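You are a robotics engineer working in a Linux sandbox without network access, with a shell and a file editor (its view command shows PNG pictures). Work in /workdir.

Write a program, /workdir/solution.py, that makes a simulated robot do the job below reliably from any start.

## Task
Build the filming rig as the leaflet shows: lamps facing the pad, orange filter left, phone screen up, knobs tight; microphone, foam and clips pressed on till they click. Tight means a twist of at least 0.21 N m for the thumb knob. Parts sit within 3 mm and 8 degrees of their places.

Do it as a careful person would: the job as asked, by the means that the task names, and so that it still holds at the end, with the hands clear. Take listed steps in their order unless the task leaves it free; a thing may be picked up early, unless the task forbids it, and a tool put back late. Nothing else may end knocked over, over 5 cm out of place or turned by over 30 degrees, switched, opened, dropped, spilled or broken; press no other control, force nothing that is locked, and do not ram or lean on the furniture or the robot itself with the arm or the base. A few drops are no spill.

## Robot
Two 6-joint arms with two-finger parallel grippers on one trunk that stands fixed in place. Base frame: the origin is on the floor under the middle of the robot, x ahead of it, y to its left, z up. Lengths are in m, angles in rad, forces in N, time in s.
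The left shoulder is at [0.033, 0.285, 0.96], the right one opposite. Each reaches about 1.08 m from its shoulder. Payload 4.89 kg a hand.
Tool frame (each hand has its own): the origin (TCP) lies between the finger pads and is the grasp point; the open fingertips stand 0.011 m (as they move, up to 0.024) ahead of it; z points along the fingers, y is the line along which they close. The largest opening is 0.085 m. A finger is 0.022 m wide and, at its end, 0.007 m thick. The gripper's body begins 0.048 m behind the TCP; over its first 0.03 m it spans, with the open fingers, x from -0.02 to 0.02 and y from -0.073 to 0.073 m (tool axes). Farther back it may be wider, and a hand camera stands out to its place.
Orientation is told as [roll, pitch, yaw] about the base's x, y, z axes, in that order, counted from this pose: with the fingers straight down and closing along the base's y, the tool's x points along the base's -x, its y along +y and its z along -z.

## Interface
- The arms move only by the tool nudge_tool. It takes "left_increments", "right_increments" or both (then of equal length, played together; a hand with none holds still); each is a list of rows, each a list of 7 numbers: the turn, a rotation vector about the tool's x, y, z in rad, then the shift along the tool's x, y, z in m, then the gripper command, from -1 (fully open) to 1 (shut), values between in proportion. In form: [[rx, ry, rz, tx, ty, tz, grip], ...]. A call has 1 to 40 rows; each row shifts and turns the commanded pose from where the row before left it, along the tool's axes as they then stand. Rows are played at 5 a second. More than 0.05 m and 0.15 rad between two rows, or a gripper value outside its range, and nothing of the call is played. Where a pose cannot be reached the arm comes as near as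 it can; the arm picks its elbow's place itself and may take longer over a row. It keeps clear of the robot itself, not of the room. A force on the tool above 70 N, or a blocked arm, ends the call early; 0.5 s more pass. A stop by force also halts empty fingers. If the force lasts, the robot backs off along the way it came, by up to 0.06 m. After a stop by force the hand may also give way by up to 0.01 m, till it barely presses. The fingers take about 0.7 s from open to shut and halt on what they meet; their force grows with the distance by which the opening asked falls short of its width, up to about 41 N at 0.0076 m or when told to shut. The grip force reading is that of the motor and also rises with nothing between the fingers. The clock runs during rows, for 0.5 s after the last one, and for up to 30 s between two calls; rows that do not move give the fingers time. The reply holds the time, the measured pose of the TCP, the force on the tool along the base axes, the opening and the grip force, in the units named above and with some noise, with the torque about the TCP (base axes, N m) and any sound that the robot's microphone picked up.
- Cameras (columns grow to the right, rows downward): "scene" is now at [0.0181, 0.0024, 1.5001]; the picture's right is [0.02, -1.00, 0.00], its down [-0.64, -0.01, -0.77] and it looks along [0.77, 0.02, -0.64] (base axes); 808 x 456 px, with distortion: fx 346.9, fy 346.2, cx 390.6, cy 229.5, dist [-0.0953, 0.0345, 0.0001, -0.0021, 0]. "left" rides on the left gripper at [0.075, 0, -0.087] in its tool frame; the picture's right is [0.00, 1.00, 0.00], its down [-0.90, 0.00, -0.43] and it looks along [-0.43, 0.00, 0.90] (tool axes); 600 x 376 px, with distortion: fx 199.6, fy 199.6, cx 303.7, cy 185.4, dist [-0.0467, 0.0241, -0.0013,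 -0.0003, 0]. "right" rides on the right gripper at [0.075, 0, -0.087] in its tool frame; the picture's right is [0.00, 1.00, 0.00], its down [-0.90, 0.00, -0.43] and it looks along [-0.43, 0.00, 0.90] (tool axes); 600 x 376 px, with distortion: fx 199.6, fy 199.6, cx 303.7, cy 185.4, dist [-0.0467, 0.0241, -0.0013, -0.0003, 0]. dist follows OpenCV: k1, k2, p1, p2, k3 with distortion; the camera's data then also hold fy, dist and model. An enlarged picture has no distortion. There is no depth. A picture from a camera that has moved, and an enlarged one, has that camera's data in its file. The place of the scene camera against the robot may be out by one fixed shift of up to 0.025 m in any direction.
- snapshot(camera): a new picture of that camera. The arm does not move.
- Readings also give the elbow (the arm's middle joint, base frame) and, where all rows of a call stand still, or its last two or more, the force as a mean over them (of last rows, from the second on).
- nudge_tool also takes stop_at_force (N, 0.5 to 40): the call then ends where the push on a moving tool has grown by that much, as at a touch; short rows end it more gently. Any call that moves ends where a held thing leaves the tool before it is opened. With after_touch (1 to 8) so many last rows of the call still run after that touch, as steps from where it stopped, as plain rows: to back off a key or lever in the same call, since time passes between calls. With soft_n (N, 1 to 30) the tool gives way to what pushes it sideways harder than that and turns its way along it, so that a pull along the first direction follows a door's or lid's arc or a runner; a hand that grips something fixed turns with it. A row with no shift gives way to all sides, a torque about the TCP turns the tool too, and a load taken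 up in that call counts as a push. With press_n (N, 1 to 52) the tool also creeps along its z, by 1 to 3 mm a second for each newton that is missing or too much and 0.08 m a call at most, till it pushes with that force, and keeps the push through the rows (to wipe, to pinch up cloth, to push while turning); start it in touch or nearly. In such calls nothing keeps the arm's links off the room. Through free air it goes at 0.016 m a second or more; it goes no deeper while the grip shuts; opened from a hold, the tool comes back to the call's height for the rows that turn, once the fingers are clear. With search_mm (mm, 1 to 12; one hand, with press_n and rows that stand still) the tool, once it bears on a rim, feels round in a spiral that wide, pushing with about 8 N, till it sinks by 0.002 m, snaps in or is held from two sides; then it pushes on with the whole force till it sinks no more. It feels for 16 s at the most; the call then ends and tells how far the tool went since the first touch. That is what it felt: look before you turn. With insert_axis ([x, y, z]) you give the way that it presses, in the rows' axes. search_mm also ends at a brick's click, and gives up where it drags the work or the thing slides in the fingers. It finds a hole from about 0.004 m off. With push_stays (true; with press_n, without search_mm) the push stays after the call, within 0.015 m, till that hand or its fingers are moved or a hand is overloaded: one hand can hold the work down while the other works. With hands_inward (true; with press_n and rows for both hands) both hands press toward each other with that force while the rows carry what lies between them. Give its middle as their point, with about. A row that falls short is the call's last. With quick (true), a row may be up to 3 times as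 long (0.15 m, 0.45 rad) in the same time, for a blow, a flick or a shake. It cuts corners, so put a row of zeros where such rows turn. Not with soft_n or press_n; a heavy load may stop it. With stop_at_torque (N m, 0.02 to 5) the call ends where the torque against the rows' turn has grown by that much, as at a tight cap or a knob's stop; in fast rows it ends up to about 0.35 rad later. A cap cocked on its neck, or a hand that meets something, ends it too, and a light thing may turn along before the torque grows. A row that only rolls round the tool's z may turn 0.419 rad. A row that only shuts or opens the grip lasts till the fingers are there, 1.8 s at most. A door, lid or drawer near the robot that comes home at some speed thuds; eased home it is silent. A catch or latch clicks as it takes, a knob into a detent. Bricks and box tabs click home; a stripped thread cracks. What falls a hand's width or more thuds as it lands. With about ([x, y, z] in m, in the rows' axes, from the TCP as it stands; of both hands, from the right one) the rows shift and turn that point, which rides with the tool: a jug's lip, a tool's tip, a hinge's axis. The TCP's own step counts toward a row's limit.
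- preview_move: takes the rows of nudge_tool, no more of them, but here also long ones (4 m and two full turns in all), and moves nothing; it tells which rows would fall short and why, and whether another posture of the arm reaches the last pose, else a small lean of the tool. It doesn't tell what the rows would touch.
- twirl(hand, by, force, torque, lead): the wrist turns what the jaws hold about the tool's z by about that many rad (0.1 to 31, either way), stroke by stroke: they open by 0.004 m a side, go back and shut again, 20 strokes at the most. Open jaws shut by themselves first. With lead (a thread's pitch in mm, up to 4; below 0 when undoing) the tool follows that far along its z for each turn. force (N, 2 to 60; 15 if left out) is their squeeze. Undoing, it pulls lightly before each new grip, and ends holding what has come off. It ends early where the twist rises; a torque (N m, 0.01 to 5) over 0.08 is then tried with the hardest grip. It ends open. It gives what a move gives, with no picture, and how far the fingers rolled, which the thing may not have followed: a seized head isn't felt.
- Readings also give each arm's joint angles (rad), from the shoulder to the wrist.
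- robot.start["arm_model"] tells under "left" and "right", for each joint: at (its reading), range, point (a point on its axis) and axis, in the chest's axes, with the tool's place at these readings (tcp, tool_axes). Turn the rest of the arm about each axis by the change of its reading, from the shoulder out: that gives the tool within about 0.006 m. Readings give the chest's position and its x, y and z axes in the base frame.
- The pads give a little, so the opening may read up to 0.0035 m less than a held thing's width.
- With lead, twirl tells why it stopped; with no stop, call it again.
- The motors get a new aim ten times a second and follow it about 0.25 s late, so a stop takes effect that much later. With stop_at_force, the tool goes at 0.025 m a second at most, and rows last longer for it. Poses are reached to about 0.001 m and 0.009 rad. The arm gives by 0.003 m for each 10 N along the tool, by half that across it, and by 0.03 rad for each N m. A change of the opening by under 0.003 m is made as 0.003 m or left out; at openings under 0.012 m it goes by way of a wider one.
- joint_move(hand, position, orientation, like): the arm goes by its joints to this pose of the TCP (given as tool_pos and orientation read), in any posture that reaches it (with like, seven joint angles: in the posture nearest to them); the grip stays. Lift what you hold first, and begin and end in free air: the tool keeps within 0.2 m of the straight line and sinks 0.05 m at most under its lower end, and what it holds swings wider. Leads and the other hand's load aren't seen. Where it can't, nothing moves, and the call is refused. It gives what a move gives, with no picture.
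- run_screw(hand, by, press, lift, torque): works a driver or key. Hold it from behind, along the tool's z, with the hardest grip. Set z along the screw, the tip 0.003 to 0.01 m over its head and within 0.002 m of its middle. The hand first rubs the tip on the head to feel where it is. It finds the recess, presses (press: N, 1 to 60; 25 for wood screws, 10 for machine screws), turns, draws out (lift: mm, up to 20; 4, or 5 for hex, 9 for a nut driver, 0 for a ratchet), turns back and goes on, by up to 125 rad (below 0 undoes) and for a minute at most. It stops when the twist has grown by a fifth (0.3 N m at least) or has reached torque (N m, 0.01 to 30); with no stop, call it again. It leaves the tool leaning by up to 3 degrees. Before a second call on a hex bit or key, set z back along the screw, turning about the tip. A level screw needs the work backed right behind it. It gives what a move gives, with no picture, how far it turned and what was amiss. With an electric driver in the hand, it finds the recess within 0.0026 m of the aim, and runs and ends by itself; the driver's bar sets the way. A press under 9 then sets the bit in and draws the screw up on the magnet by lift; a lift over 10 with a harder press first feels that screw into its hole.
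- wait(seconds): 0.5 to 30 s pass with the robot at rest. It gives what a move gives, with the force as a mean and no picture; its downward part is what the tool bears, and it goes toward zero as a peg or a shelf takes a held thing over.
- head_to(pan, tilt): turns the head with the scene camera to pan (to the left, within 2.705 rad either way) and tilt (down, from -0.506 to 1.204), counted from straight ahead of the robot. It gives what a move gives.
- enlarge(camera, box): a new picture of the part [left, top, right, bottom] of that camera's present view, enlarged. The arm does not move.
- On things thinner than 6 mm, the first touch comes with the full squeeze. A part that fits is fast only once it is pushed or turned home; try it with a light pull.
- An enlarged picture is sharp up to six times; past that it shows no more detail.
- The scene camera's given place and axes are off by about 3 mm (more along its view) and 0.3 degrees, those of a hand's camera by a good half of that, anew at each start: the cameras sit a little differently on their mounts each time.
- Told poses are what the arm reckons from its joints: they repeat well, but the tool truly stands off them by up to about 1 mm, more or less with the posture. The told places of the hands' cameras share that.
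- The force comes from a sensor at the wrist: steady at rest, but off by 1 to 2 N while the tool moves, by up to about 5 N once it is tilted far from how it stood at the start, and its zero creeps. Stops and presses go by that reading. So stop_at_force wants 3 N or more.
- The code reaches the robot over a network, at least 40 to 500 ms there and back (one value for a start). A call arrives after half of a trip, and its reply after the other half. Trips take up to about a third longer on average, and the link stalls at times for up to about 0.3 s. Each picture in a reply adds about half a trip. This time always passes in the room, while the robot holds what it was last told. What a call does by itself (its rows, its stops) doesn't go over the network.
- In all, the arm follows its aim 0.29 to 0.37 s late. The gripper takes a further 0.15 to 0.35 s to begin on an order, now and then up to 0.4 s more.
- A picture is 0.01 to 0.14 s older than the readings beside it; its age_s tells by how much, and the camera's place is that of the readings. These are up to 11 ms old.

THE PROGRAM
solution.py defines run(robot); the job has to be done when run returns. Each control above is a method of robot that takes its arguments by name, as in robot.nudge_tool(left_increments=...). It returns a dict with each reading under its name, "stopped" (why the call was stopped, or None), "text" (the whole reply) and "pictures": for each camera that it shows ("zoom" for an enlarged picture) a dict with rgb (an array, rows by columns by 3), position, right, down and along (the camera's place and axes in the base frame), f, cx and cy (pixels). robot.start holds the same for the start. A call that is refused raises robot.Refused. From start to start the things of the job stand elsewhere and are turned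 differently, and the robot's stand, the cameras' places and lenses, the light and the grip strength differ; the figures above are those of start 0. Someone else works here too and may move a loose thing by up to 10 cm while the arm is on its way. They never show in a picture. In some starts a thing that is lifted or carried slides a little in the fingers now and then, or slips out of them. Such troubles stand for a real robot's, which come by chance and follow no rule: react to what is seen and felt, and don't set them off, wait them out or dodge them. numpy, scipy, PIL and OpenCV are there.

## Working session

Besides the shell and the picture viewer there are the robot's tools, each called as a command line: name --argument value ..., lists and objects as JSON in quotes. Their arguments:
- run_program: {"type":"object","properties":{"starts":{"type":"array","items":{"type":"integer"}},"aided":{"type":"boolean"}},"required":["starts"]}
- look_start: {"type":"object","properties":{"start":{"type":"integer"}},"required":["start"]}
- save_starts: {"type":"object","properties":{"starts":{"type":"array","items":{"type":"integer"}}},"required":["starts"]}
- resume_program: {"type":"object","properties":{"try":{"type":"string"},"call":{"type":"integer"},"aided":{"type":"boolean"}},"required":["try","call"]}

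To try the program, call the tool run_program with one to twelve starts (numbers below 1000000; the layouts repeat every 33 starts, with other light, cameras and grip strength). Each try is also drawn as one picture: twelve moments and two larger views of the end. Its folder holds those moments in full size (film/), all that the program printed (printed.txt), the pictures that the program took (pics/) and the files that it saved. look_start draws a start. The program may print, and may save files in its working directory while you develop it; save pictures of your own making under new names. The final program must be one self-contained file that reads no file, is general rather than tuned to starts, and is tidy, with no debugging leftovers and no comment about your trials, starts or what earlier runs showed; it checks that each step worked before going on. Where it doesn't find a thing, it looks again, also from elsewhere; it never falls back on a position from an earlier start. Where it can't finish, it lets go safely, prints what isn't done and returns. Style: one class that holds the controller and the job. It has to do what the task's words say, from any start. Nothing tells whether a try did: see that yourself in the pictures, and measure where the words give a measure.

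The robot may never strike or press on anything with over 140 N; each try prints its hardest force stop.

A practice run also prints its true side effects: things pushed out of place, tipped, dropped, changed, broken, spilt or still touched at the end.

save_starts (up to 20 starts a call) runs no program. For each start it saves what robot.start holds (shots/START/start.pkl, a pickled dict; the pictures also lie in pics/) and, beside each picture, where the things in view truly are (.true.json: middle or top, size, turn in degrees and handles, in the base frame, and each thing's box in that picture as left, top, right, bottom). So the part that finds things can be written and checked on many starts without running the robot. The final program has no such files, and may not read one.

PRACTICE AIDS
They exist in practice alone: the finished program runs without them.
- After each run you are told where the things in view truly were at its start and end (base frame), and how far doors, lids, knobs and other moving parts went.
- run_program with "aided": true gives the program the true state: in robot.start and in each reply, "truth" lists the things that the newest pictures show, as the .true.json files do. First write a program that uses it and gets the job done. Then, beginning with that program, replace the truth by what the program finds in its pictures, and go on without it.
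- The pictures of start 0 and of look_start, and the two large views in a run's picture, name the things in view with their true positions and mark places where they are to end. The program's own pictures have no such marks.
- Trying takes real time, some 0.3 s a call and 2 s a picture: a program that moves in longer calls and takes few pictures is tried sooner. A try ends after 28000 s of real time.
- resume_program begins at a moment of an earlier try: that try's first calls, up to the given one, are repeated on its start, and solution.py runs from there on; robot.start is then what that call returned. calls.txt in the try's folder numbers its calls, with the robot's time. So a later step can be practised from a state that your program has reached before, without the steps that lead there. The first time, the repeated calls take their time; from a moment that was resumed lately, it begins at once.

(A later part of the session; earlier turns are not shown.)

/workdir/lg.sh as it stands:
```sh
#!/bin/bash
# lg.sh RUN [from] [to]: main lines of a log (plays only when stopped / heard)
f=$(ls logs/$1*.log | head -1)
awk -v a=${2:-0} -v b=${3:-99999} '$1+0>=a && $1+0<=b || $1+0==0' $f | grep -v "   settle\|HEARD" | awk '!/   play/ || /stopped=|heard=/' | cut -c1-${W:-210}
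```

run_program --starts '[13,21,22,4,15,17,18,19]'

```text
start 13: the program ran to its end; ended at 2511 s after 1029 calls; force stops 0; side effects: none; picture: runs/028_start13/film.png
truly, at the start (base frame, m): rig base middle [0.787, -0.034, 0.76], turned -156.0 degrees; linen stage pad middle [0.881, 0.272, 0.754], turned -89.0 degrees; shoe lamp middle [0.663, 0.213, 0.772], turned 48.0 degrees; lamp battery middle [0.904, 0.133, 0.767], turned -130.0 degrees; orange lamp filter middle [0.757, 0.258, 0.774], turned -91.0 degrees; rig upright middle [0.911, 0.169, 0.834], turned -91.0 degrees; shoe lamp middle [0.674, -0.215, 0.772], turned -48.0 degrees; lamp battery middle [0.881, -0.307, 0.767], turned -103.0 degrees; blue lamp filter middle [0.747, -0.315, 0.774], turned -94.0 degrees; rig upright middle [0.907, -0.24, 0.834], turned -94.0 degrees; phone bridge middle [0.708, 0.387, 0.754], turned 36.0 degrees; phone middle [0.726, -0.419, 0.76], turned -4.0 degrees; microphone middle [0.885, -0.429, 0.792], turned -94.0 degrees; foam windshield middle [0.872, -0.473, 0.765], turned 8.0 degrees; thumb knob middle [0.763, 0.198, 0.757], turned -1.0 degrees; phone clip middle [0.831, 0.175, 0.757], turned -1.0 degrees
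truly, at the end (base frame, m): rig base middle [0.791, -0.036, 0.76], turned -154.0 degrees; linen stage pad middle [0.787, -0.027, 0.756], turned 26.0 degrees; shoe lamp middle [0.845, 0.046, 0.774], turned -155.0 degrees; lamp battery middle [0.851, 0.049, 0.794], turned -155.0 degrees; orange lamp filter middle [0.835, 0.041, 0.788], turned 25.0 degrees; rig upright middle [0.706, -0.111, 0.836], turned 116.0 degrees; shoe lamp middle [0.694, -0.028, 0.774], turned 26.0 degrees; lamp battery middle [0.688, -0.031, 0.794], turned -154.0 degrees; blue lamp filter middle [0.705, -0.023, 0.788], turned -154.0 degrees; rig upright middle [0.903, -0.014, 0.836], turned -156.0 degrees; phone bridge middle [0.805, -0.063, 0.906], turned -154.0 degrees; phone middle [0.805, -0.063, 0.912], turned 26.0 degrees; microphone middle [0.77, -0.118, 0.794], turned 116.0 degrees; foam windshield middle [0.77, -0.118, 0.837], turned -130.0 degrees; thumb knob middle [0.903, -0.014, 0.917], turned -1.0 degrees; phone clip middle [0.769, -0.081, 0.913], turned 26.0 degrees
The rig is built.

start 21: the program ran to its end; ended at 2045 s after 820 calls; force stops 0; side effects: none; picture: runs/028_start21/film.png
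truly, at the start (base frame, m): rig base middle [0.763, -0.043, 0.76], turned -14.0 degrees; linen stage pad middle [0.894, 0.244, 0.754], turned 84.0 degrees; shoe lamp middle [0.616, 0.13, 0.764], turned 83.0 degrees; lamp battery middle [0.838, 0.156, 0.767], turned -176.0 degrees; orange lamp filter middle [0.756, 0.248, 0.774], turned -92.0 degrees; rig upright middle [0.908, 0.158, 0.834], turned -92.0 degrees; shoe lamp middle [0.644, -0.236, 0.772], turned 13.0 degrees; lamp battery middle [0.762, -0.167, 0.745], turned -177.0 degrees; blue lamp filter middle [0.745, -0.33, 0.774], turned -90.0 degrees; rig upright middle [0.9, -0.245, 0.834], turned -90.0 degrees; phone bridge middle [0.795, 0.361, 0.764], turned -2.0 degrees; phone middle [0.73, -0.435, 0.76], turned 0.0 degrees; microphone middle [0.89, -0.435, 0.792], turned -90.0 degrees; foam windshield middle [0.83, -0.455, 0.765], turned 119.0 degrees; thumb knob middle [0.691, 0.162, 0.757], turned -80.0 degrees; phone clip middle [0.65, 0.297, 0.753], turned 109.0 degrees
truly, at the end (base frame, m): rig base middle [0.763, -0.043, 0.76], turned -14.0 degrees; linen stage pad middle [0.761, -0.053, 0.756], turned -14.0 degrees; shoe lamp middle [0.669, -0.07, 0.774], turned -14.0 degrees; lamp battery middle [0.663, -0.069, 0.794], turned 166.0 degrees; orange lamp filter middle [0.681, -0.073, 0.788], turned 165.0 degrees; rig upright middle [0.877, -0.04, 0.836], turned -15.0 degrees; shoe lamp middle [0.833, -0.113, 0.774], turned 166.0 degrees; lamp battery middle [0.838, -0.114, 0.794], turned 166.0 degrees; blue lamp filter middle [0.821, -0.11, 0.788], turned -14.0 degrees; rig upright middle [0.664, 0.013, 0.836], turned -105.0 degrees; phone bridge middle [0.771, -0.014, 0.906], turned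 -14.0 degrees; phone middle [0.771, -0.014, 0.912], turned 166.0 degrees; microphone middle [0.832, 0.006, 0.794], turned -113.0 degrees; foam windshield middle [0.832, 0.006, 0.837], turned 92.0 degrees; thumb knob middle [0.664, 0.013, 0.917], turned 169.0 degrees; phone clip middle [0.732, -0.005, 0.913], turned -14.0 degrees
The rig is built.

start 22: the program ran to its end; ended at 2029 s after 738 calls; force stops 0; side effects: none; picture: runs/028_start22/film.png
truly, at the start (base frame, m): rig base middle [0.774, -0.044, 0.76], turned -90.0 degrees; linen stage pad middle [0.868, 0.267, 0.754], turned -88.0 degrees; shoe lamp middle [0.667, 0.15, 0.772], turned -59.0 degrees; lamp battery middle [0.626, 0.245, 0.767], turned -75.0 degrees; orange lamp filter middle [0.745, 0.25, 0.774], turned -90.0 degrees; rig upright middle [0.9, 0.165, 0.834], turned -90.0 degrees; shoe lamp middle [0.642, -0.256, 0.772], turned -1.0 degrees; lamp battery middle [0.818, -0.516, 0.745], turned 10.0 degrees; blue lamp filter middle [0.745, -0.33, 0.774], turned -90.0 degrees; rig upright middle [0.9, -0.245, 0.834], turned -90.0 degrees; phone bridge middle [0.901, 0.371, 0.754], turned -156.0 degrees; phone middle [0.73, -0.435, 0.76], turned 0.0 degrees; microphone middle [0.89, -0.435, 0.792], turned -90.0 degrees; foam windshield middle [0.891, -0.499, 0.761], turned -36.0 degrees; thumb knob middle [0.742, 0.189, 0.757], turned 81.0 degrees; phone clip middle [0.63, 0.315, 0.753], turned -58.0 degrees
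truly, at the end (base frame, m): rig base middle [0.774, -0.044, 0.76], turned -90.0 degrees; linen stage pad middle [0.763, -0.044, 0.756], turned 90.0 degrees; shoe lamp middle [0.724, 0.04, 0.774], turned -90.0 degrees; lamp battery middle [0.724, 0.046, 0.794], turned 90.0 degrees; orange lamp filter middle [0.724, 0.028, 0.788], turned 90.0 degrees; rig upright middle [0.804, 0.066, 0.836], turned -91.0 degrees; shoe lamp middle [0.723, -0.129, 0.774], turned 90.0 degrees; lamp battery middle [0.723, -0.135, 0.794], turned -90.0 degrees; blue lamp filter middle [0.722, -0.117, 0.788], turned -91.0 degrees; rig upright middle [0.803, -0.155, 0.836], turned -91.0 degrees; phone bridge middle [0.804, -0.044, 0.906], turned 90.0 degrees; phone middle [0.803, -0.045, 0.912], turned -90.0 degrees; microphone middle [0.837, -0.1, 0.794], turned -129.0 degrees; foam windshield middle [0.837, -0.1, 0.837], turned -54.0 degrees; thumb knob middle [0.804, 0.066, 0.917], turned 41.0 degrees; phone clip middle [0.804, -0.004, 0.913], turned 90.0 degrees
The rig is built.

start 4: the program ran to its end; ended at 2153 s after 818 calls; force stops 0; side effects: none; picture: runs/028_start4/film.png
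truly, at the start (base frame, m): rig base middle [0.805, 0.112, 0.76], turned -89.0 degrees; linen stage pad middle [0.882, 0.421, 0.754], turned -86.0 degrees; shoe lamp middle [0.597, 0.323, 0.76], turned 113.0 degrees; lamp battery middle [0.78, 0.277, 0.767], turned -74.0 degrees; orange lamp filter middle [0.76, 0.4, 0.774], turned -88.0 degrees; rig upright middle [0.917, 0.32, 0.834], turned -88.0 degrees; shoe lamp middle [0.694, -0.075, 0.772], turned 31.0 degrees; lamp battery middle [0.745, -0.104, 0.767], turned -33.0 degrees; blue lamp filter middle [0.745, -0.18, 0.774], turned -90.0 degrees; rig upright middle [0.9, -0.095, 0.834], turned -90.0 degrees; phone bridge middle [0.768, 0.476, 0.76], turned -166.0 degrees; phone middle [0.73, -0.285, 0.76], turned 0.0 degrees; microphone middle [0.89, -0.285, 0.792], turned -90.0 degrees; foam windshield middle [0.947, -0.055, 0.761], turned 155.0 degrees; thumb knob middle [0.766, 0.35, 0.757], turned 152.0 degrees; phone clip middle [0.858, 0.303, 0.757], turned 147.0 degrees
truly, at the end (base frame, m): rig base middle [0.805, 0.112, 0.76], turned -89.0 degrees; linen stage pad middle [0.795, 0.111, 0.756], turned -89.0 degrees; shoe lamp middle [0.753, 0.196, 0.774], turned -90.0 degrees; lamp battery middle [0.753, 0.203, 0.794], turned -90.0 degrees; orange lamp filter middle [0.753, 0.184, 0.788], turned 90.0 degrees; rig upright middle [0.833, 0.222, 0.836], turned -90.0 degrees; shoe lamp middle [0.756, 0.027, 0.774], turned 91.0 degrees; lamp battery middle [0.757, 0.02, 0.794], turned -89.0 degrees; blue lamp filter middle [0.756, 0.039, 0.788], turned -89.0 degrees; rig upright middle [0.837, 0.003, 0.836], turned 0.0 degrees; phone bridge middle [0.835, 0.112, 0.906], turned 91.0 degrees;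 phone middle [0.834, 0.112, 0.912], turned -89.0 degrees; microphone middle [0.87, 0.058, 0.794], turned -138.0 degrees; foam windshield middle [0.87, 0.058, 0.837], turned 96.0 degrees; thumb knob middle [0.833, 0.222, 0.917], turned 21.0 degrees; phone clip middle [0.834, 0.152, 0.913], turned -89.0 degrees
The rig is built.

start 15: the program ran to its end; ended at 2286 s after 819 calls; force stops 0; side effects: none; picture: runs/028_start15/film.png
truly, at the start (base frame, m): rig base middle [0.798, 0.137, 0.76], turned 175.0 degrees; linen stage pad middle [0.862, 0.456, 0.754], turned -84.0 degrees; shoe lamp middle [0.648, 0.325, 0.772], turned 147.0 degrees; lamp battery middle [0.635, 0.435, 0.767], turned 135.0 degrees; orange lamp filter middle [0.74, 0.431, 0.774], turned -86.0 degrees; rig upright middle [0.9, 0.356, 0.834], turned -86.0 degrees; shoe lamp middle [0.67, -0.128, 0.772], turned 121.0 degrees; lamp battery middle [0.76, -0.096, 0.767], turned -83.0 degrees; blue lamp filter middle [0.76, -0.141, 0.774], turned -87.0 degrees; rig upright middle [0.91, -0.047, 0.834], turned -87.0 degrees; phone bridge middle [0.705, 0.538, 0.754], turned -173.0 degrees; phone middle [0.751, -0.246, 0.76], turned 3.0 degrees; microphone middle [0.911, -0.237, 0.792], turned -87.0 degrees; foam windshield middle [0.676, -0.057, 0.765], turned 135.0 degrees; thumb knob middle [0.734, 0.342, 0.757], turned 34.0 degrees; phone clip middle [0.807, 0.331, 0.753], turned -18.0 degrees
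truly, at the end (base frame, m): rig base middle [0.798, 0.137, 0.76], turned 175.0 degrees; linen stage pad middle [0.798, 0.147, 0.756], turned -5.0 degrees; shoe lamp middle [0.717, 0.194, 0.774], turned -5.0 degrees; lamp battery middle [0.711, 0.194, 0.794], turned -5.0 degrees; orange lamp filter middle [0.874, 0.18, 0.788], turned 175.0 degrees; rig upright middle [0.905, 0.097, 0.836], turned 173.0 degrees; shoe lamp middle [0.886, 0.179, 0.774], turned 175.0 degrees; lamp battery middle [0.892, 0.178, 0.794], turned -5.0 degrees; blue lamp filter middle [0.729, 0.192, 0.788], turned 175.0 degrees; rig upright middle [0.685, 0.116, 0.836], turned -6.0 degrees; phone bridge middle [0.795, 0.107, 0.906], turned 175.0 degrees; phone middle [0.795, 0.107, 0.912], turned -4.0 degrees; microphone middle [0.737, 0.078, 0.794], turned 77.0 degrees; foam windshield middle [0.737, 0.078, 0.837], turned -49.0 degrees; thumb knob middle [0.685, 0.116, 0.917], turned -161.0 degrees; phone clip middle [0.835, 0.104, 0.913], turned 176.0 degrees
The rig is built.

start 17: the program ran to its end; ended at 2476 s after 948 calls; force stops 0; side effects: none; picture: runs/028_start17/film.png
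truly, at the start (base frame, m): rig base middle [0.81, 0.06, 0.76], turned -90.0 degrees; linen stage pad middle [0.891, 0.379, 0.754], turned -91.0 degrees; shoe lamp middle [0.668, 0.332, 0.772], turned 90.0 degrees; lamp battery middle [0.641, 0.223, 0.759], turned 6.0 degrees; orange lamp filter middle [0.767, 0.369, 0.774], turned -93.0 degrees; rig upright middle [0.917, 0.275, 0.834], turned -93.0 degrees; shoe lamp middle [0.665, -0.208, 0.772], turned -7.0 degrees; lamp battery middle [0.726, -0.424, 0.745], turned -29.0 degrees; blue lamp filter middle [0.745, -0.23, 0.774], turned -90.0 degrees; rig upright middle [0.9, -0.145, 0.834], turned -90.0 degrees; phone bridge middle [0.741, 0.503, 0.754], turned -141.0 degrees; phone middle [0.73, -0.335, 0.76], turned 0.0 degrees; microphone middle [0.89, -0.335, 0.792], turned -90.0 degrees; foam windshield middle [0.638, -0.268, 0.765], turned 109.0 degrees; thumb knob middle [0.741, 0.257, 0.757], turned -159.0 degrees; phone clip middle [0.926, 0.224, 0.748], turned 98.0 degrees
truly, at the end (base frame, m): rig base middle [0.81, 0.06, 0.76], turned -90.0 degrees; linen stage pad middle [0.8, 0.059, 0.756], turned -90.0 degrees; shoe lamp middle [0.76, 0.144, 0.774], turned -90.0 degrees; lamp battery middle [0.76, 0.15, 0.794], turned 90.0 degrees; orange lamp filter middle [0.76, 0.132, 0.788], turned 90.0 degrees; rig upright middle [0.84, 0.17, 0.836], turned -91.0 degrees; shoe lamp middle [0.759, -0.026, 0.774], turned 90.0 degrees; lamp battery middle [0.759, -0.031, 0.794], turned 90.0 degrees; blue lamp filter middle [0.759, -0.014, 0.788], turned -90.0 degrees; rig upright middle [0.84, -0.051, 0.836], turned -1.0 degrees; phone bridge middle [0.84, 0.06, 0.906], turned 90.0 degrees; phone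 middle [0.84, 0.061, 0.912], turned 90.0 degrees; microphone middle [0.874, 0.005, 0.794], turned -104.0 degrees; foam windshield middle [0.874, 0.005, 0.837], turned -18.0 degrees; thumb knob middle [0.84, 0.17, 0.917], turned -175.0 degrees; phone clip middle [0.84, 0.1, 0.913], turned -90.0 degrees
The rig is built.

start 18: the program ran to its end; ended at 2525 s after 915 calls; force stops 0; side effects: none; picture: runs/028_start18/film.png
truly, at the start (base frame, m): rig base middle [0.815, 0.182, 0.76], turned 171.0 degrees; linen stage pad middle [0.942, 0.441, 0.754], turned 95.0 degrees; shoe lamp middle [0.703, 0.34, 0.772], turned 104.0 degrees; lamp battery middle [0.928, 0.286, 0.753], turned 168.0 degrees; orange lamp filter middle [0.795, 0.45, 0.774], turned -90.0 degrees; rig upright middle [0.95, 0.365, 0.834], turned -90.0 degrees; shoe lamp middle [0.703, -0.064, 0.772], turned -163.0 degrees; lamp battery middle [0.915, -0.28, 0.767], turned -33.0 degrees; blue lamp filter middle [0.801, -0.142, 0.774], turned -86.0 degrees; rig upright middle [0.949, -0.045, 0.834], turned -86.0 degrees; phone bridge middle [0.9, 0.577, 0.761], turned -175.0 degrees; phone middle [0.794, -0.248, 0.76], turned 4.0 degrees; microphone middle [0.954, -0.235, 0.792], turned -86.0 degrees; foam windshield middle [0.723, -0.151, 0.765], turned 77.0 degrees; thumb knob middle [0.805, 0.344, 0.757], turned 169.0 degrees; phone clip middle [0.718, 0.489, 0.757], turned -89.0 degrees
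truly, at the end (base frame, m): rig base middle [0.815, 0.182, 0.76], turned 171.0 degrees; linen stage pad middle [0.817, 0.192, 0.756], turned 171.0 degrees; shoe lamp middle [0.739, 0.245, 0.774], turned -9.0 degrees; lamp battery middle [0.913, 0.218, 0.794], turned -8.0 degrees; orange lamp filter middle [0.894, 0.221, 0.788], turned 171.0 degrees; rig upright middle [0.92, 0.136, 0.836], turned -100.0 degrees; shoe lamp middle [0.907, 0.219, 0.774], turned 171.0 degrees; lamp battery middle [0.733, 0.246, 0.794], turned -9.0 degrees; blue lamp filter middle [0.751, 0.243, 0.788], turned 171.0 degrees; rig upright middle [0.702, 0.169, 0.836], turned -10.0 degrees; phone bridge middle [0.81, 0.153, 0.906], turned 171.0 degrees; phone middle [0.81, 0.153, 0.912], turned -9.0 degrees; microphone middle [0.751, 0.127, 0.794], turned 82.0 degrees; foam windshield middle [0.751, 0.127, 0.837], turned -111.0 degrees; thumb knob middle [0.702, 0.169, 0.917], turned -149.0 degrees; phone clip middle [0.85, 0.147, 0.913], turned 171.0 degrees
The rig is built.

start 19: the program ran to its end; ended at 4036 s after 1554 calls; force stops 0; side effects: rig post0 on the floor; rig post1 on the floor; rig phone broken; picture: runs/028_start19/film.png
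truly, at the start (base frame, m): rig base middle [0.81, 0.16, 0.76], turned -90.0 degrees; linen stage pad middle [0.917, 0.565, 0.754], turned 10.0 degrees; shoe lamp middle [0.67, 0.37, 0.772], turned -96.0 degrees; lamp battery middle [0.627, 0.412, 0.767], turned -79.0 degrees; orange lamp filter middle [0.745, 0.45, 0.774], turned -90.0 degrees; rig upright middle [0.9, 0.365, 0.834], turned -90.0 degrees; shoe lamp middle [0.681, 0.052, 0.76], turned -9.0 degrees; lamp battery middle [0.903, -0.313, 0.745], turned 40.0 degrees; blue lamp filter middle [0.745, -0.13, 0.774], turned -90.0 degrees; rig upright middle [0.9, -0.045, 0.834], turned -90.0 degrees; phone bridge middle [0.71, 0.564, 0.754], turned -24.0 degrees; phone middle [0.73, -0.235, 0.76], turned 0.0 degrees; microphone middle [0.89, -0.235, 0.792], turned -90.0 degrees; foam windshield middle [0.728, -0.159, 0.765], turned 0.0 degrees; thumb knob middle [0.75, 0.37, 0.757], turned -90.0 degrees; phone clip middle [0.84, 0.347, 0.753], turned -164.0 degrees
truly, at the end (base frame, m): rig base middle [0.81, 0.16, 0.76], turned -90.0 degrees; linen stage pad middle [0.8, 0.159, 0.756], turned -90.0 degrees; shoe lamp middle [0.76, 0.074, 0.774], turned 90.0 degrees; lamp battery middle [0.761, 0.25, 0.794], turned -89.0 degrees; orange lamp filter middle [0.761, 0.232, 0.788], turned 90.0 degrees; rig upright middle [0.379, -0.358, 0.086], turned 91.0 degrees; shoe lamp middle [0.76, 0.244, 0.774], turned -89.0 degrees; lamp battery middle [0.76, 0.068, 0.794], turned -90.0 degrees; blue lamp filter middle [0.76, 0.086, 0.788], turned -90.0 degrees; rig upright middle [0.16, -0.367, 0.086], turned -178.0 degrees; phone bridge middle [0.269, -0.362, 0.156], turned 2.0 degrees; phone middle [-3.253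, -9.149, -59.996], turned 180.0 degrees; microphone middle [0.874, 0.105, 0.794], turned 46.0 degrees; foam windshield middle [0.874, 0.105, 0.837], turned 159.0 degrees; thumb knob middle [0.379, -0.358, 0.167], turned 145.0 degrees; phone clip middle [0.309, -0.36, 0.163], turned 2.0 degrees
Not done, as the fingers did not close on it: left upright, right upright, bridge, left knob, right knob, phone, left clip, right clip.
```

```bash
cd /workdir; python sm.py 028_start19 170 70
```

```text
== 028_start19 results 87 | 1554 4036  2799 cpu 753 MB 467 | ose on it: left upright, right upright, bridge, left knob, right knob, phone, left clip, right clip.
   42 [pad] PLAN pad 1.39 left True tilt [0.29 0. ] w 58.20
   64 [pad] IN short 3.0 off [-0.2 0.1 3. ]
   65 [pad] IN searched short 3.1 off [-0.2 0.2 3.1]
   78 [pad] IN short 2.9 off [-0.3 0. 2.9]
   79 [pad] IN searched short 3.1 off [-0.2 -0.4 3.1]
   89 [pad] IN short 3.7 off [ 0.8 -0.4 3.7]
   90 [pad] IN searched short 3.0 off [1.3 0.3 3. ]
   102 [pad] IN short 3.2 off [-0.9 0.1 3.2]
   103 [pad] IN searched short 3.3 off [-1.6 0.5 3.3]
   112 [pad] IN short 4.2 off [-0.3 0.5 4.2]
   113 [pad] IN searched short 3.1 off [0.2 0.7 3.1]
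   123 [pad] IN short 3.2 off [-0. -0.7 3.2]
   124 [pad] IN searched short 3.0 off [-0.2 -2. 3. ]
   129 [pad] PUT off [0.6 0.2 0.3] r [-0.1 -0.1 -0.3] F [-0.1 0.2 0.4]
   131 [pad] TROUBLE it does not go in
   135 [pad] PLAN pad 0.92 left True tilt [1.86 0.05] w 58.20
   152 [pad] IN short 4.0 off [0.4 0.2 4. ]
   153 [pad] IN searched short 3.9 off [-0.1 -0.2 3.9]
   164 [pad] IN short 3.9 off [-0.1 0.3 3.9]
   165 [pad] IN searched short 3.8 off [-0.4 0.4 3.8]
   178 [pad] IN short 3.7 off [0.5 0.1 3.7]
   179 [pad] IN searched short 5.1 off [8.6 2.6 5.1]
   190 [pad] IN short 3.7 off [-0.6 -0.4 3.7]
   191 [pad] IN searched short 3.8 off [-0.5 3.4 3.8]
   203 [pad] IN short 4.0 off [-0.4 0.5 4. ]
   204 [pad] IN searched short 4.2 off [0.2 2. 4.2]
   216 [pad] IN short 4.0 off [ 0.1 -0.5 4. ]
   217 [pad] IN searched short 3.9 off [-0.4 6.9 3.9]
   222 [pad] PUT off [0. 0. 0.3] r [-0.1 -0. -0.2] F [-0.4 0.3 0.6]
   224 [pad] TROUBLE it does not go in
   228 [pad] PLAN pad 0.96 left True tilt [0.86 0.08] w 58.20
   245 [pad] IN short 3.8 off [-0.2 0.3 3.8]
   246 [pad] IN searched short 3.9 off [0.5 0.6 3.9]
   255 [pad] IN short 3.8 off [-0.1 -0.4 3.8]
   256 [pad] IN searched short 3.8 off [0.3 0.2 3.8]
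   260 [pad] play left 7 F [0.4 0.5 0.5] open 0.0 stopped=stopped in row 7 (left hand): the held thing left the tool; the commanded pose is now the measured one
   261 [pad] TROUBLE it slipped out of the fingers
   297 [pad] stock pad at [831. 159. 760.] up [-0. -0. 1.] low 753.1 
   297 [pad] stock blue filter at [ 745. -131. 774.] up [ 0. -0. 1.] low 748.0 d [0. 0. 0.] r [0. 0. 0.]
   301 [pad] PLAN pad 0.89 left True tilt [3.31 0.06] w 58.20
   319 [pad] IN short 2.3 off [-0.3 -0.1 2.3]
   327 [microphone] PLAN microphone 0.41 right True tilt [14.9 15.08] w 17.80
   355 [foam] PLAN foam 0.14 left True tilt [0.6 0.2] w 30.00
   372 [foam] host microphone 2 support 0.95 d [-2.56 0.38 -0.19] r [ 0.01 -0.02 -0. ] lean [0.16 0.08]
   384 [right lamp] PLAN right lamp 0.15 left True tilt [0.4 0.17] w 39.70
   416 [left lamp 2.26] PLAN left lamp 2.26 left True tilt [29.9 60. ] w 32.30
   435 [left lamp 2.26] PUT off [-0.1 0.1 1. ] r [ 0.3 0.1 -0.1] F [-1.1 2.6 -2.6]
   437 [left lamp 2.26] TROUBLE it has to be gripped anew
   442 [left lamp] PLAN left lamp 0.08 left True tilt [0.56 0.22] w 39.70
   477 [left battery] PLAN left battery 0.62 left True tilt [0.34 0.49] w 10.80
   503 [right battery ] PLAN right battery 3.01 right True tilt [59.03 29.93] w 26.70
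   531 [blue filter] PLAN blue filter 0.82 left True tilt [0.16 0.23] w 34.90
   560 [orange filter] PLAN orange filter 0.82 left True tilt [0.16 0.31] w 34.90
   589 [left upright] PLAN left upright 0.05 left True tilt [0.15 0.31] w 19.70
   619 [right upright] PLAN right upright 0.17 right True tilt [14.82 15.24] w 19.70
   653 [bridge] PLAN bridge 1.42 left True tilt [0.1 0.23] w 62.80
   672 [bridge] play left 24 F [ 0.1 -0.3 -1.4] open 29.5 stopped=stopped in row 20 (left hand): the held thing left the tool; the commanded pose is now the measured one heard=thud
   673 [bridge] TROUBLE it slipped out of the fingers
   709 [bridge] RESULT right lamp 2 0.79 [ 0.07 -1.77 0.98] 0.4 deg
   709 [bridge] RESULT right battery 2 0.87 [-0.23 0.93 -2.34] 0.2 deg
   709 [bridge] RESULT orange filter 2 0.82 [ 0.04 -1.86 -0.07] 0.4 deg
   709 [bridge] stock bridge at [820. 440. 766.] up [-0.05 -0.18 0.98] low 750.5 
   713 [bridge] PLAN bridge 1.12 left True tilt [12.1 0.24] w 10.40
   737 [bridge] IN short 10.7 off [ 0.6 0.3 10.7]
   741 [bridge] RESULT bridge 1 0.81 [ 0.77 0.62 -1.36] 5.1 deg
   746 [right knob] PLAN right knob 0.22 left True tilt [0.55 0.45] w 31.80
   759 [right knob] host upright 2 support 0.57 d [ 0.01 -0.46 -0.05] r [0.02 0.03 0.04] lean [-0.39 0.13]
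   850 [left knob] PLAN left knob 0.33 left True tilt [0.4 0.12] w 31.80
   957 [phone] PLAN phone 1.53 left True tilt [14.95 9.95] w 56.00
   962 [phone] host bridge 2 support 0.78 d [-3.29 -2.28 -0.64] r [-0.06 0.03 -0.14] lean [-0.64 -5. ]
   ... 136 more
```

View /workdir/runs/028_start19/film.png

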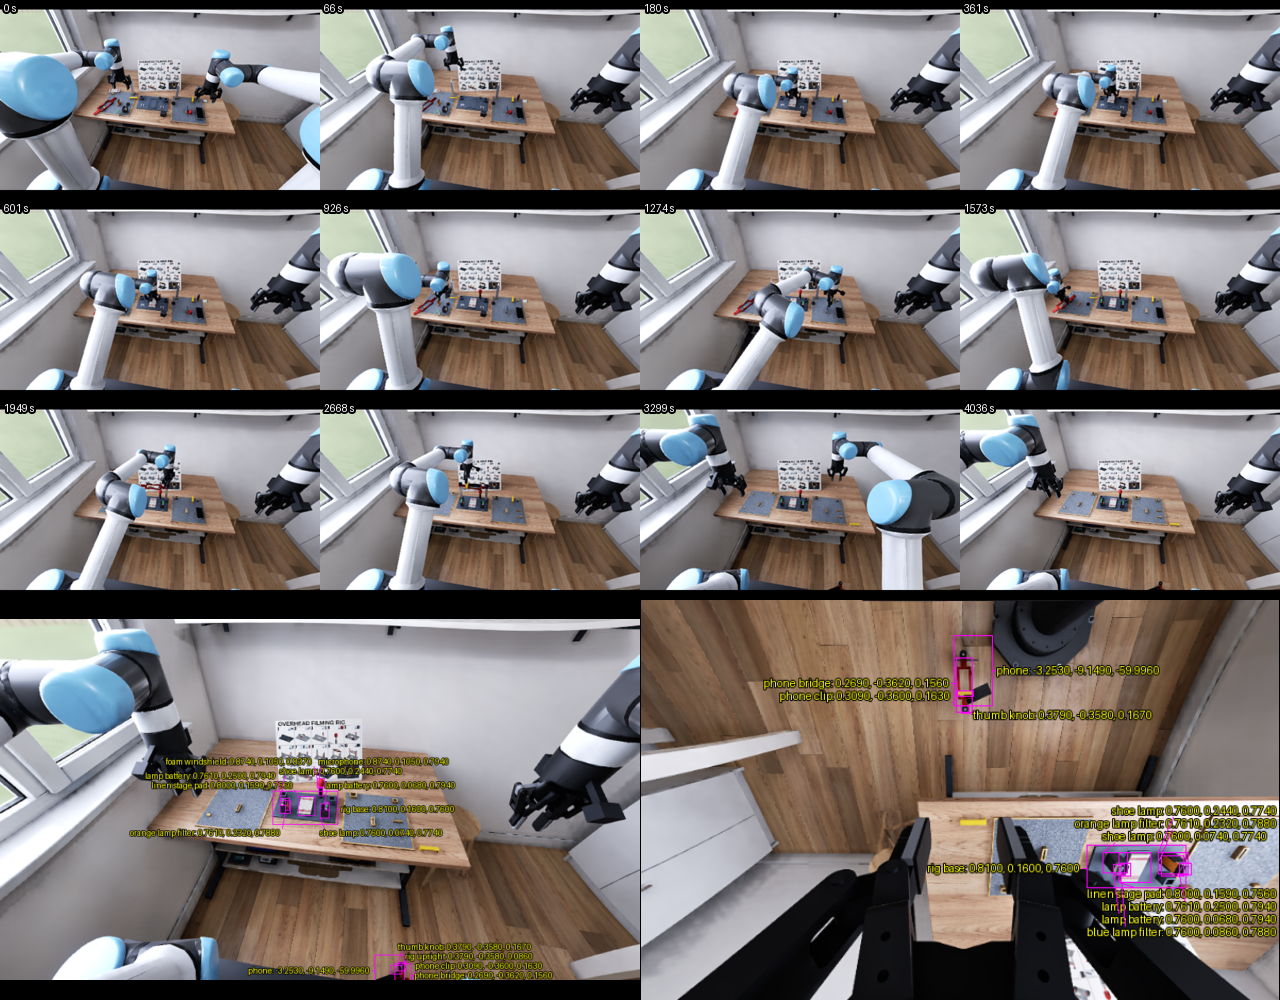

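```bash
cd /workdir; W=190 ./lg.sh 028_start19 713 1190 | grep -v "settle\|   play .* {} \|stroke\|borne\|drift\|stop_at_torque\|knob turned\|peek spread" | cut -c1-190 | head -130
```

```text
   0     0 ==== checkpoint base real 20 cpu 8 MB 187
 713  1685 inspect bridge support 0.87 of [0.87 0.82 0.8 ] [0.79 0.72 0.7 ] d [ 0.9 -1.4 -2. ] r [-1.  -0.8 -0.1] at [821. 438. 764.] up [-0.06 -0.2   0.98] low 747.3
 713  1685 PLAN bridge 1.12 left True tilt [12.1   0.24] w 10.40
 717  1692 host upright 2 support 0.94 d [ 0.39 -0.96 -0.18] r [0.   0.06 0.06] lean [-0.11  0.03]
 721  1699 host upright 2 support 0.95 d [ 0.11 -0.6   0.36] r [0.09 0.07 0.11] lean [-0.42  0.15]
 724  1709 pick bridge left gap 30.4 support 0.91 d [-2.1  0.3  0.2] r [ 0.2 -0.   0.1]
 729  1719 hold [0.95 0.95] d [-1.1  0.1 -0.5] r [-0.1  0.1  0.1] open 10.3 1 
 731  1728 hold [0.95 0.95] d [-0.  -0.1 -0.1] r [-0.1 -0.2 -0.1] open 10.3 2 
 737  1741    play left 30 {'stop_at_force': 6} miss [ 0.1 -0.4 18.6] [-0.5 -0.3  0.2] F [ 0.4 -0.1  0. ] open 10.3 stopped=stopped in row 17 (left hand): FORCE
 737  1741 IN short 10.7 off [ 0.6  0.3 10.7] r [ 0.3 -0.5  0.2] F [ 0.4 -0.1  0. ]
 738  1745    play left 1 {'press_n': 10, 'search_mm': 3, 'insert_axis': [-0.004622357620511189, 0.003076008412582447, 0.999984585872339]} miss [ -0.1  -0.8 -11.9] [ 5.4 -0.5 -0.1] F [ 0.3 -
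 738  1745 IN searched short -1.2 off [-0.8  0.  -1.2] r [ 0.5  5.4 -0.1] F [-0.1 -0.1  3.1]
 741  1748 RESULT bridge 1 0.81 [ 0.77  0.62 -1.36] 5.1 deg
 741  1748 ==== checkpoint knob real 1140 cpu 199 MB 396
 746  1764 inspect knob support 0.97 of [0.97 0.97] [0.89 0.91] d [0.  1.6 0.3] r [-0.5  0.2 13.5] at [818. -19. 758.] up [-0.   -0.01  1.  ] low 748.3
 746  1764 PLAN right knob 0.22 left True tilt [0.55 0.45] w 31.80
 750  1780 pick knob left gap 51.8 support 1.00 d [-0.8 -0.4 -0.1] r [ 0. -0. -0.]
 755  1790 hold [1. 1.] d [-1.  -0.1 -0.4] r [-0.   0.2  0. ] open 31.7 1 
 759  1800 host upright 2 support 0.57 d [ 0.01 -0.46 -0.05] r [0.02 0.03 0.04] lean [-0.39  0.13]
 761  1802 hold [1. 1.] d [-0.1  0.   0.2] r [-0.1 -0.5  0. ] open 31.7 4 
 766  1813    play left 19 {'stop_at_force': 6} miss [-0.6  0.2  7.6] [-0.1 -0.1 -0. ] F [ 0.1  0.1 -0.1] open 31.7 stopped=stopped in row 16 (left hand): FORCE
 766  1813 IN short -0.4 off [-0.  -0.6 -0.4] r [ 0.1 -0.1 -0. ] F [ 0.1  0.1 -0.1]
 769  1816 RESULT right knob 1 1.00 [ 0.14 -0.16  0.  ] 0.3 deg
 769  1816 ==== checkpoint knob real 1169 cpu 203 MB 396
 846  2072 ==== checkpoint knob real 1290 cpu 204 MB 396
 850  2082 inspect knob support 0.94 of [0.94 0.94] [0.85 0.86] d [-0.5 -0.5 -0.9] r [-0.2 -0.3  5. ] at [750. 370. 757.] up [ 0.   -0.01  1.  ] low 747.4
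 850  2082 PLAN left knob 0.33 left True tilt [0.4  0.12] w 31.80
 853  2090 pick knob left gap 51.8 support 1.00 d [ 1.  -1.   0.2] r [-0.1 -0.   0. ]
 860  2104 hold [1. 1.] d [ 0.4 -0.  -0.8] r [-0.  -0.3 -0. ] open 30.7 1 
 864  2111 host upright 2 support 0.90 d [-0.12  0.13  0.28] r [0.01 0.06 0.15] lean [-0.05  0.02]
 866  2113 hold [1. 1.] d [ 0.3 -0.  -0.4] r [-0.1 -0.2  0. ] open 30.7 4 
 870  2122    play left 19 {'stop_at_force': 6} miss [-0.4 -0.2  7.2] [-0.1  0.4  0. ] F [-0.1 -0.2  0.2] open 30.7 stopped=stopped in row 15 (left hand): FORCE
 870  2122 IN short -0.8 off [-0.6 -0.3 -0.8] r [-0.1  0.4  0. ] F [-0.1 -0.2  0.2]
 873  2126 RESULT left knob 1 1.00 [ 0.25 -0.17  0.  ] 0.6 deg
 873  2126 ==== checkpoint knob real 1317 cpu 208 MB 396
 952  2384 ==== checkpoint phone real 1456 cpu 209 MB 396
 957  2399 inspect phone support 0.94 of [0.94 0.94 0.89] [0.91 0.91 0.62] d [-0.1  1.4 -4.4] r [ 0.1  0.  -0.1] at [ 731. -235.  760.] up [-0.  0.  1.] low 755.7
 957  2399 PLAN phone 1.53 left True tilt [14.95  9.95] w 56.00
 962  2413 host bridge 2 support 0.78 d [-3.29 -2.28 -0.64] r [-0.06  0.03 -0.14] lean [-0.64 -5.  ]
 966  2428 pick phone left gap 76.0 support 0.98 d [-0.2 -2.  -0.4] r [-0.1 -0.1  0.1]
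 972  2440 hold [0.97 0.97] d [-0.2  0.1  0.1] r [-0.  -0.2 -0. ] open 55.9 1 
 975  2453 hold [0.96 0.96] d [-0.  -0.1  0.1] r [-0.   0.1 -0. ] open 55.9 2 
 978  2458    play left 18 {'stop_at_force': 6} miss [-0.4 -1.6 20. ] [-0.2  0.1 -0.2] F [-0.2 -0.2 -0.7] open 55.9 stopped=stopped in row 5 (left hand): FORCE
 978  2458 IN short 12.0 off [-0.  -0.3 12. ] r [-0.1 -0.2 -0.2] F [-0.2 -0.2 -0.7]
 979  2463    play left 1 {'press_n': 10, 'search_mm': 3, 'insert_axis': [-0.2604265374647595, 0.000867948711971544, 0.9654932756105297]} miss [ 0.2  1.3 -7.9] [-5.8  0.3 -0.2] F [-0.4  0.3 
 979  2463 IN searched short 4.6 off [1.1 0.  4.6] r [-0.3 -5.8 -0.2] F [-0.3  0.4  4.8]
 984  2473 host bridge 2 support 0.68 d [-0.36 -0.55  1.72] r [-0.05 -0.01 -0.01] lean [-0.65 -4.95]
 986  2476 hold [0.98 0.98] d [ 0.  -0.  -0.3] r [-0.1  1.4  0.1] open 55.9 3 
 989  2482    play left 18 {'stop_at_force': 6} miss [ 0.  -1.4 18.3] [-0.4  0.1  0. ] F [ 0.2 -0.4  0.1] open 55.9 stopped=stopped in row 6 (left hand): FORCE
 989  2482 IN short 10.4 off [-0.1  0.2 10.4] r [-0.1 -0.4 -0. ] F [ 0.2 -0.4  0.1]
 990  2486    play left 1 {'press_n': 10, 'search_mm': 3, 'insert_axis': [-0.23600730941828374, 0.0015863080677370354, 0.9717499850927995]} miss [ 0.7  1.7 -7.8] [-4.9  0.3 -0.2] F [-0.4  0.
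 990  2486 IN searched short 2.8 off [0.3 0.5 2.8] r [-0.3 -4.9 -0.2] F [-0.5 -0.2  4.6]
 993  2490 RESULT phone 1 0.93 [ 0.2  -1.09  1.99] 5.5 deg
 993  2490 ==== checkpoint clip real 1515 cpu 215 MB 396
 997  2499 inspect clip support 0.99 of [0.97 0.99] [0.96 0.99] d [-0.5 -1.7 -2.3] r [-3.2  2.  -0.3] at [840. 346. 753.] up [-0.01  0.11  0.99] low 739.5
 997  2499 PLAN left clip 0.89 left True tilt [16.95 10.06] w 71.00
1000  2507 pick clip left gap 85.0 support 0.86 d [ 0.5  1.1 -0.2] r [ 0. -0.  0.]
1005  2518 hold [1. 1.] d [-0.2  0.1 -0.3] r [-0.1 -0.1  0. ] open 70.8 1 
1009  2528 host bridge 2 support 0.76 d [ 0.23  2.12 -0.57] r [ 0.02  0.03 -0.14] lean [-0.64 -4.97]
1011  2530 hold [0.97 0.74 0.76 0.82 0.94 0.77 0.97] d [-0.5 -0.   0.7] r [ 0.1  2.6 -0.2] open 70.8 4 SLID
1015  2537 host bridge 2 support 0.75 d [ 0.31  0.25 -0.66] r [-0.02  0.03 -0.44] lean [-0.65 -4.95]
1017  2540 hold [0.96 0.96] d [ 0.3  0.  -0.3] r [-0.1 -0.1 -0. ] open 70.8 4 
1019  2546    play left 23 {'stop_at_force': 6} miss [0.2 0.3 6.8] [-0.   0.1  0.2] F [ 0.1  1.3 -0.1] open 70.8 stopped=stopped in row 20 (left hand): FORCE
1019  2546 IN short -1.2 off [ 0.9 -0.2 -1.2] r [0.1 0.  0.2] F [ 0.1  1.3 -0.1]
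1021  2551    play left 19 {'stop_at_force': 24} miss [ 0.6  1.1 15.8] [-0.3  0.2  0.1] F [-0.4  0.6  1. ] open 70.8 stopped=stopped in row 14 (left hand): FORCE
1021  2551 PUSHED 24 [-0.4  0.6  1. ]
1024  2557    play left 10 {'stop_at_force': 6} miss [-0.   0.5  5.8] [-0.3 -0.   0.1] F [0.3 0.4 0.8] open 70.8 stopped=stopped in row 8 (left hand): FORCE
1024  2557 CLIP ASIDE 2.20 0
1025  2561    play left 19 {'stop_at_force': 24} miss [ 1.3  3.3 16.2] [-0.4 -0.2  0.1] F [-1.5  1.5  2.7] open 71.3 stopped=stopped in row 19 (left hand): FORCE
1025  2561 PUSHED 24 [-1.5  1.5  2.7]
1028  2567    play left 10 {'stop_at_force': 6} miss [0.7 2.9 4.3] [-0.2 -0.1  0.1] F [-0.3 -0.1 -0.5] open 71.3 stopped=stopped in row 8 (left hand): FORCE
1028  2567 CLIP ASIDE -2.20 0
1029  2571    play left 19 {'stop_at_force': 24} miss [ 1.1  3.3 16.6] [-0.7 -0.1  0.1] F [-0.8 -0.8  1.4] open 71.3 stopped=stopped in row 16 (left hand): FORCE
1029  2571 PUSHED 24 [-0.8 -0.8  1.4]
1032  2577    play left 10 {'stop_at_force': 6} miss [1.1 5.3 6. ] [-0.2 -0.1  0.1] F [-0.4  1.7  0. ] open 71.3 stopped=stopped in row 7 (left hand): FORCE
1032  2577 CLIP ASIDE 4.40 0
1033  2581    play left 19 {'stop_at_force': 24} miss [ 1.2  5.1 15.8] [-0.4 -0.3  0. ] F [-1.   1.7  2.1] open 71.3 stopped=stopped in row 16 (left hand): FORCE
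1033  2581 PUSHED 24 [-1.   1.7  2.1]
1036  2587    play left 10 {'stop_at_force': 6} miss [0.3 4.1 4. ] [-0.4 -0.2  0.1] F [-0.4  0.4 -1.1] open 71.3 stopped=stopped in row 9 (left hand): FORCE
1036  2587 CLIP ASIDE -4.40 0
1037  2590    play left 19 {'stop_at_force': 24} miss [ 0.4  4.3 16.5] [-0.9 -0.2  0. ] F [-0.7  0.1  1.5] open 71.3 stopped=stopped in row 16 (left hand): FORCE
1037  2590 PUSHED 24 [-0.7  0.1  1.5]
1040  2597    play left 10 {'stop_at_force': 6} miss [0.8 4.7 4.6] [-0.6 -0.2  0. ] F [ 0.3  0.1 -0.6] open 71.3 stopped=stopped in row 9 (left hand): FORCE
1040  2597 CLIP ASIDE 0 0
1041  2600    play left 19 {'stop_at_force': 24} miss [ 1.1  4.8 16.8] [-0.7 -0.2  0. ] F [-0.8  0.6  1.4] open 71.3 stopped=stopped in row 16 (left hand): FORCE
1041  2600 PUSHED 24 [-0.8  0.6  1.4]
1047  2613    play left 26 {'stop_at_force': 5} miss [-0.  -1.8 17.5] [-0.2 -0.3  0. ] F [ 0.7 -0.4 -0.5] open 0.0 stopped=stopped in row 14 (left hand): FORCE
1048  2618    play left 22 {'stop_at_force': 28} miss [ 1.1 -1.8 19.3] [-0.6 -0.5 -0.1] F [ 0.1 -1.2  1.4] open 0.0 stopped=stopped in row 19 (left hand): FORCE
1048  2618 PUSHED 28 [ 0.1 -1.2  1.4]
1049  2619 PRESSED left clip 2.36
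1053  2628    play left 26 {'stop_at_force': 5} miss [-0.2 -1.6 12.7] [-0.1 -0.3  0. ] F [ 0.1 -0.5 -0.4] open 0.0 stopped=stopped in row 18 (left hand): FORCE
1054  2633    play left 26 {'stop_at_force': 34} miss [ 0.7 -2.8 23.5] [-0.4 -0.5 -0.1] F [-1.4 -0.9  1.8] open 0.0 stopped=stopped in row 23 (left hand): FORCE
1054  2633 PUSHED 34 [-1.4 -0.9  1.8]
1055  2634 PRESSED left clip -2.30
1059  2643    play left 26 {'stop_at_force': 5} miss [ 0.4 -1.8 12.6] [-0.   0.1  0. ] F [-0.1 -0.6  0.3] open 0.0 stopped=stopped in row 17 (left hand): FORCE
1060  2649    play left 31 {'stop_at_force': 40} miss [ 0.9 -3.4 27.7] [-0.4 -0.2  0. ] F [-0.5 -1.   1.8] open 0.0 stopped=stopped in row 27 (left hand): FORCE
1060  2649 PUSHED 40 [-0.5 -1.   1.8]
1061  2650 PRESSED left clip -2.36
1062  2652 TROUBLE it gives no click
1062  2652 ==== checkpoint clip real 1625 cpu 219 MB 396
1066  2658 inspect clip support 0.85 of [0.85] [0.75] d [ 0.9  3.5 -3.2] r [-0.9  1.  -0.3] at [841. 211. 913.] up [0.04 0.   1.  ] low 903.1
1066  2658 PLAN left clip 0.57 left True tilt [2.46 4.99] w 71.00
1069  2663 pick clip left gap 85.0 support 0.75 d [ 0.2  0.4 -0. ] r [-0.1 -0.   0. ]
1076  2676 hold [0.79 0.68 0.72 0.53 0.59 0.79 0.77] d [-1.  -0.  -0.4] r [-0.3  7.7  0. ] open 70.8 1 SLID
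1080  2688 host bridge 2 support 0.68 d [ 3.01  0.35 -0.7 ] r [ 0.    0.   -0.27] lean [-0.67 -4.95]
1082  2689 hold [1. 1.] d [ 0.7 -0.   1. ] r [ 0.1 -2.6 -0.1] open 70.8 4 
1089  2705    play left 23 {'stop_at_force': 6} miss [-0.6 -0.6  8.4] [-0.2 -0.1  0.1] F [ 0.1 -0.2 -0.3] open 70.8 stopped=stopped in row 19 (left hand): FORCE
1089  2705 IN short 0.4 off [-0.  -0.4  0.4] r [ 0.1 -0.2  0.1] F [ 0.1 -0.2 -0.3]
1091  2710    play left 19 {'stop_at_force': 24} miss [-0.6  0.2 15. ] [-0.5  0.5  0. ] F [-0.1  0.4 -0.4] open 70.8 stopped=stopped in row 16 (left hand): FORCE heard=snap
1091  2710 PUSHED 24 [-0.1  0.4 -0.4]
1095  2715 RESULT left clip 1 1.00 [-0.12  0.6  -1.28] 1.3 deg
1095  2715 ==== checkpoint clip real 1661 cpu 222 MB 396
1100  2730 inspect clip support 0.87 of [0.87 0.87] [0.84 0.84] d [ 0.3  0.9 -4. ] r [ 0.1  0.  -0. ] at [ 895. -192.  757.] up [0. 0. 1.] low 748.0
1100  2730 PLAN right clip 1.11 right True tilt [30.13 34.96] w 71.00
1103  2737 pick clip right gap 85.0 support 1.00 d [ 0.7 -0.5 -0. ] r [ 0. -0.  0.]
1110  2751 hold [0.98 0.98] d [0.4 0.  0.7] r [ 0.1 -0.4 -0.1] open 70.8 1 
1114  2758 host bridge 2 support 0.67 d [ 2.2   1.23 -0.21] r [-0.02 -0.02  0.13] lean [-0.68 -4.93]
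1116  2760 hold [1. 1.] d [-0.2  0.   0.1] r [ 0.  -1.1 -0.1] open 70.8 4 
1119  2766    play right 23 {'stop_at_force': 6} miss [-0.8 -2.  15.9] [-0.1 -0.  -0.2] F [-1.7 -3.  -6. ] open 70.8 stopped=stopped in row 10 (right hand): FORCE
1119  2766 IN short 8.0 off [-0.7  0.6  8. ] r [-0.   0.1 -0.2] F [-1.7 -3.  -6. ]
1120  2774    play right 1 {'press_n': 10, 'search_mm': 3, 'insert_axis': [-0.5227682109834458, 9.729189830093669e-05, 0.8524748606964626]} miss [-3.1 -1.8 -0.2] [ 0.7 -0.2 -0.1] F [ 0.1  1.
1120  2774 IN searched short 8.1 off [-1.2  3.   8.1] r [-0.2 -0.7 -0.1] F [-2.6 -1.7  1.7]
1125  2781 host bridge 2 support 0.72 d [ 0.16 -0.06 -0.42] r [ 0.01 -0.01  0.13] lean [-0.68 -4.94]
1127  2783 hold [0.98 0.98] d [ 0.1  0.  -0.2] r [-0.1 -0.4  0. ] open 70.8 3 
1132  2792    play right 23 {'stop_at_force': 6} miss [-0.6 -1.6 24.4] [0.2 0.4 0.2] F [-0.2 -0.4 -5.1] open 70.8 stopped=stopped in row 6 (right hand): FORCE
1132  2792 IN short 16.5 off [ 0.6  0.4 16.5] r [ 0.4 -0.2  0.1] F [-0.2 -0.4 -5.1]
1133  2801    play right 1 {'press_n': 10, 'search_mm': 3, 'insert_axis': [-0.529273196984272, 0.0007569268154918344, 0.8484511241172612]} miss [-3.1  1.9 -9.3] [0.1 0.2 0.6] F [ 0.6 -0.5 -4
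1133  2801 IN searched short 7.1 off [1.6 3.3 7.1] r [ 0.2 -0.1  0.6] F [-0.6 -0.4  1.3]
1138  2808 host bridge 2 support 0.67 d [-0.95  0.2   0.05] r [0.01 0.   0.17] lean [-0.66 -4.95]
1140  2809 hold [0.98 0.98] d [ 0.1 -0.  -0.2] r [-0.  -0.4  0. ] open 70.8 3 
```

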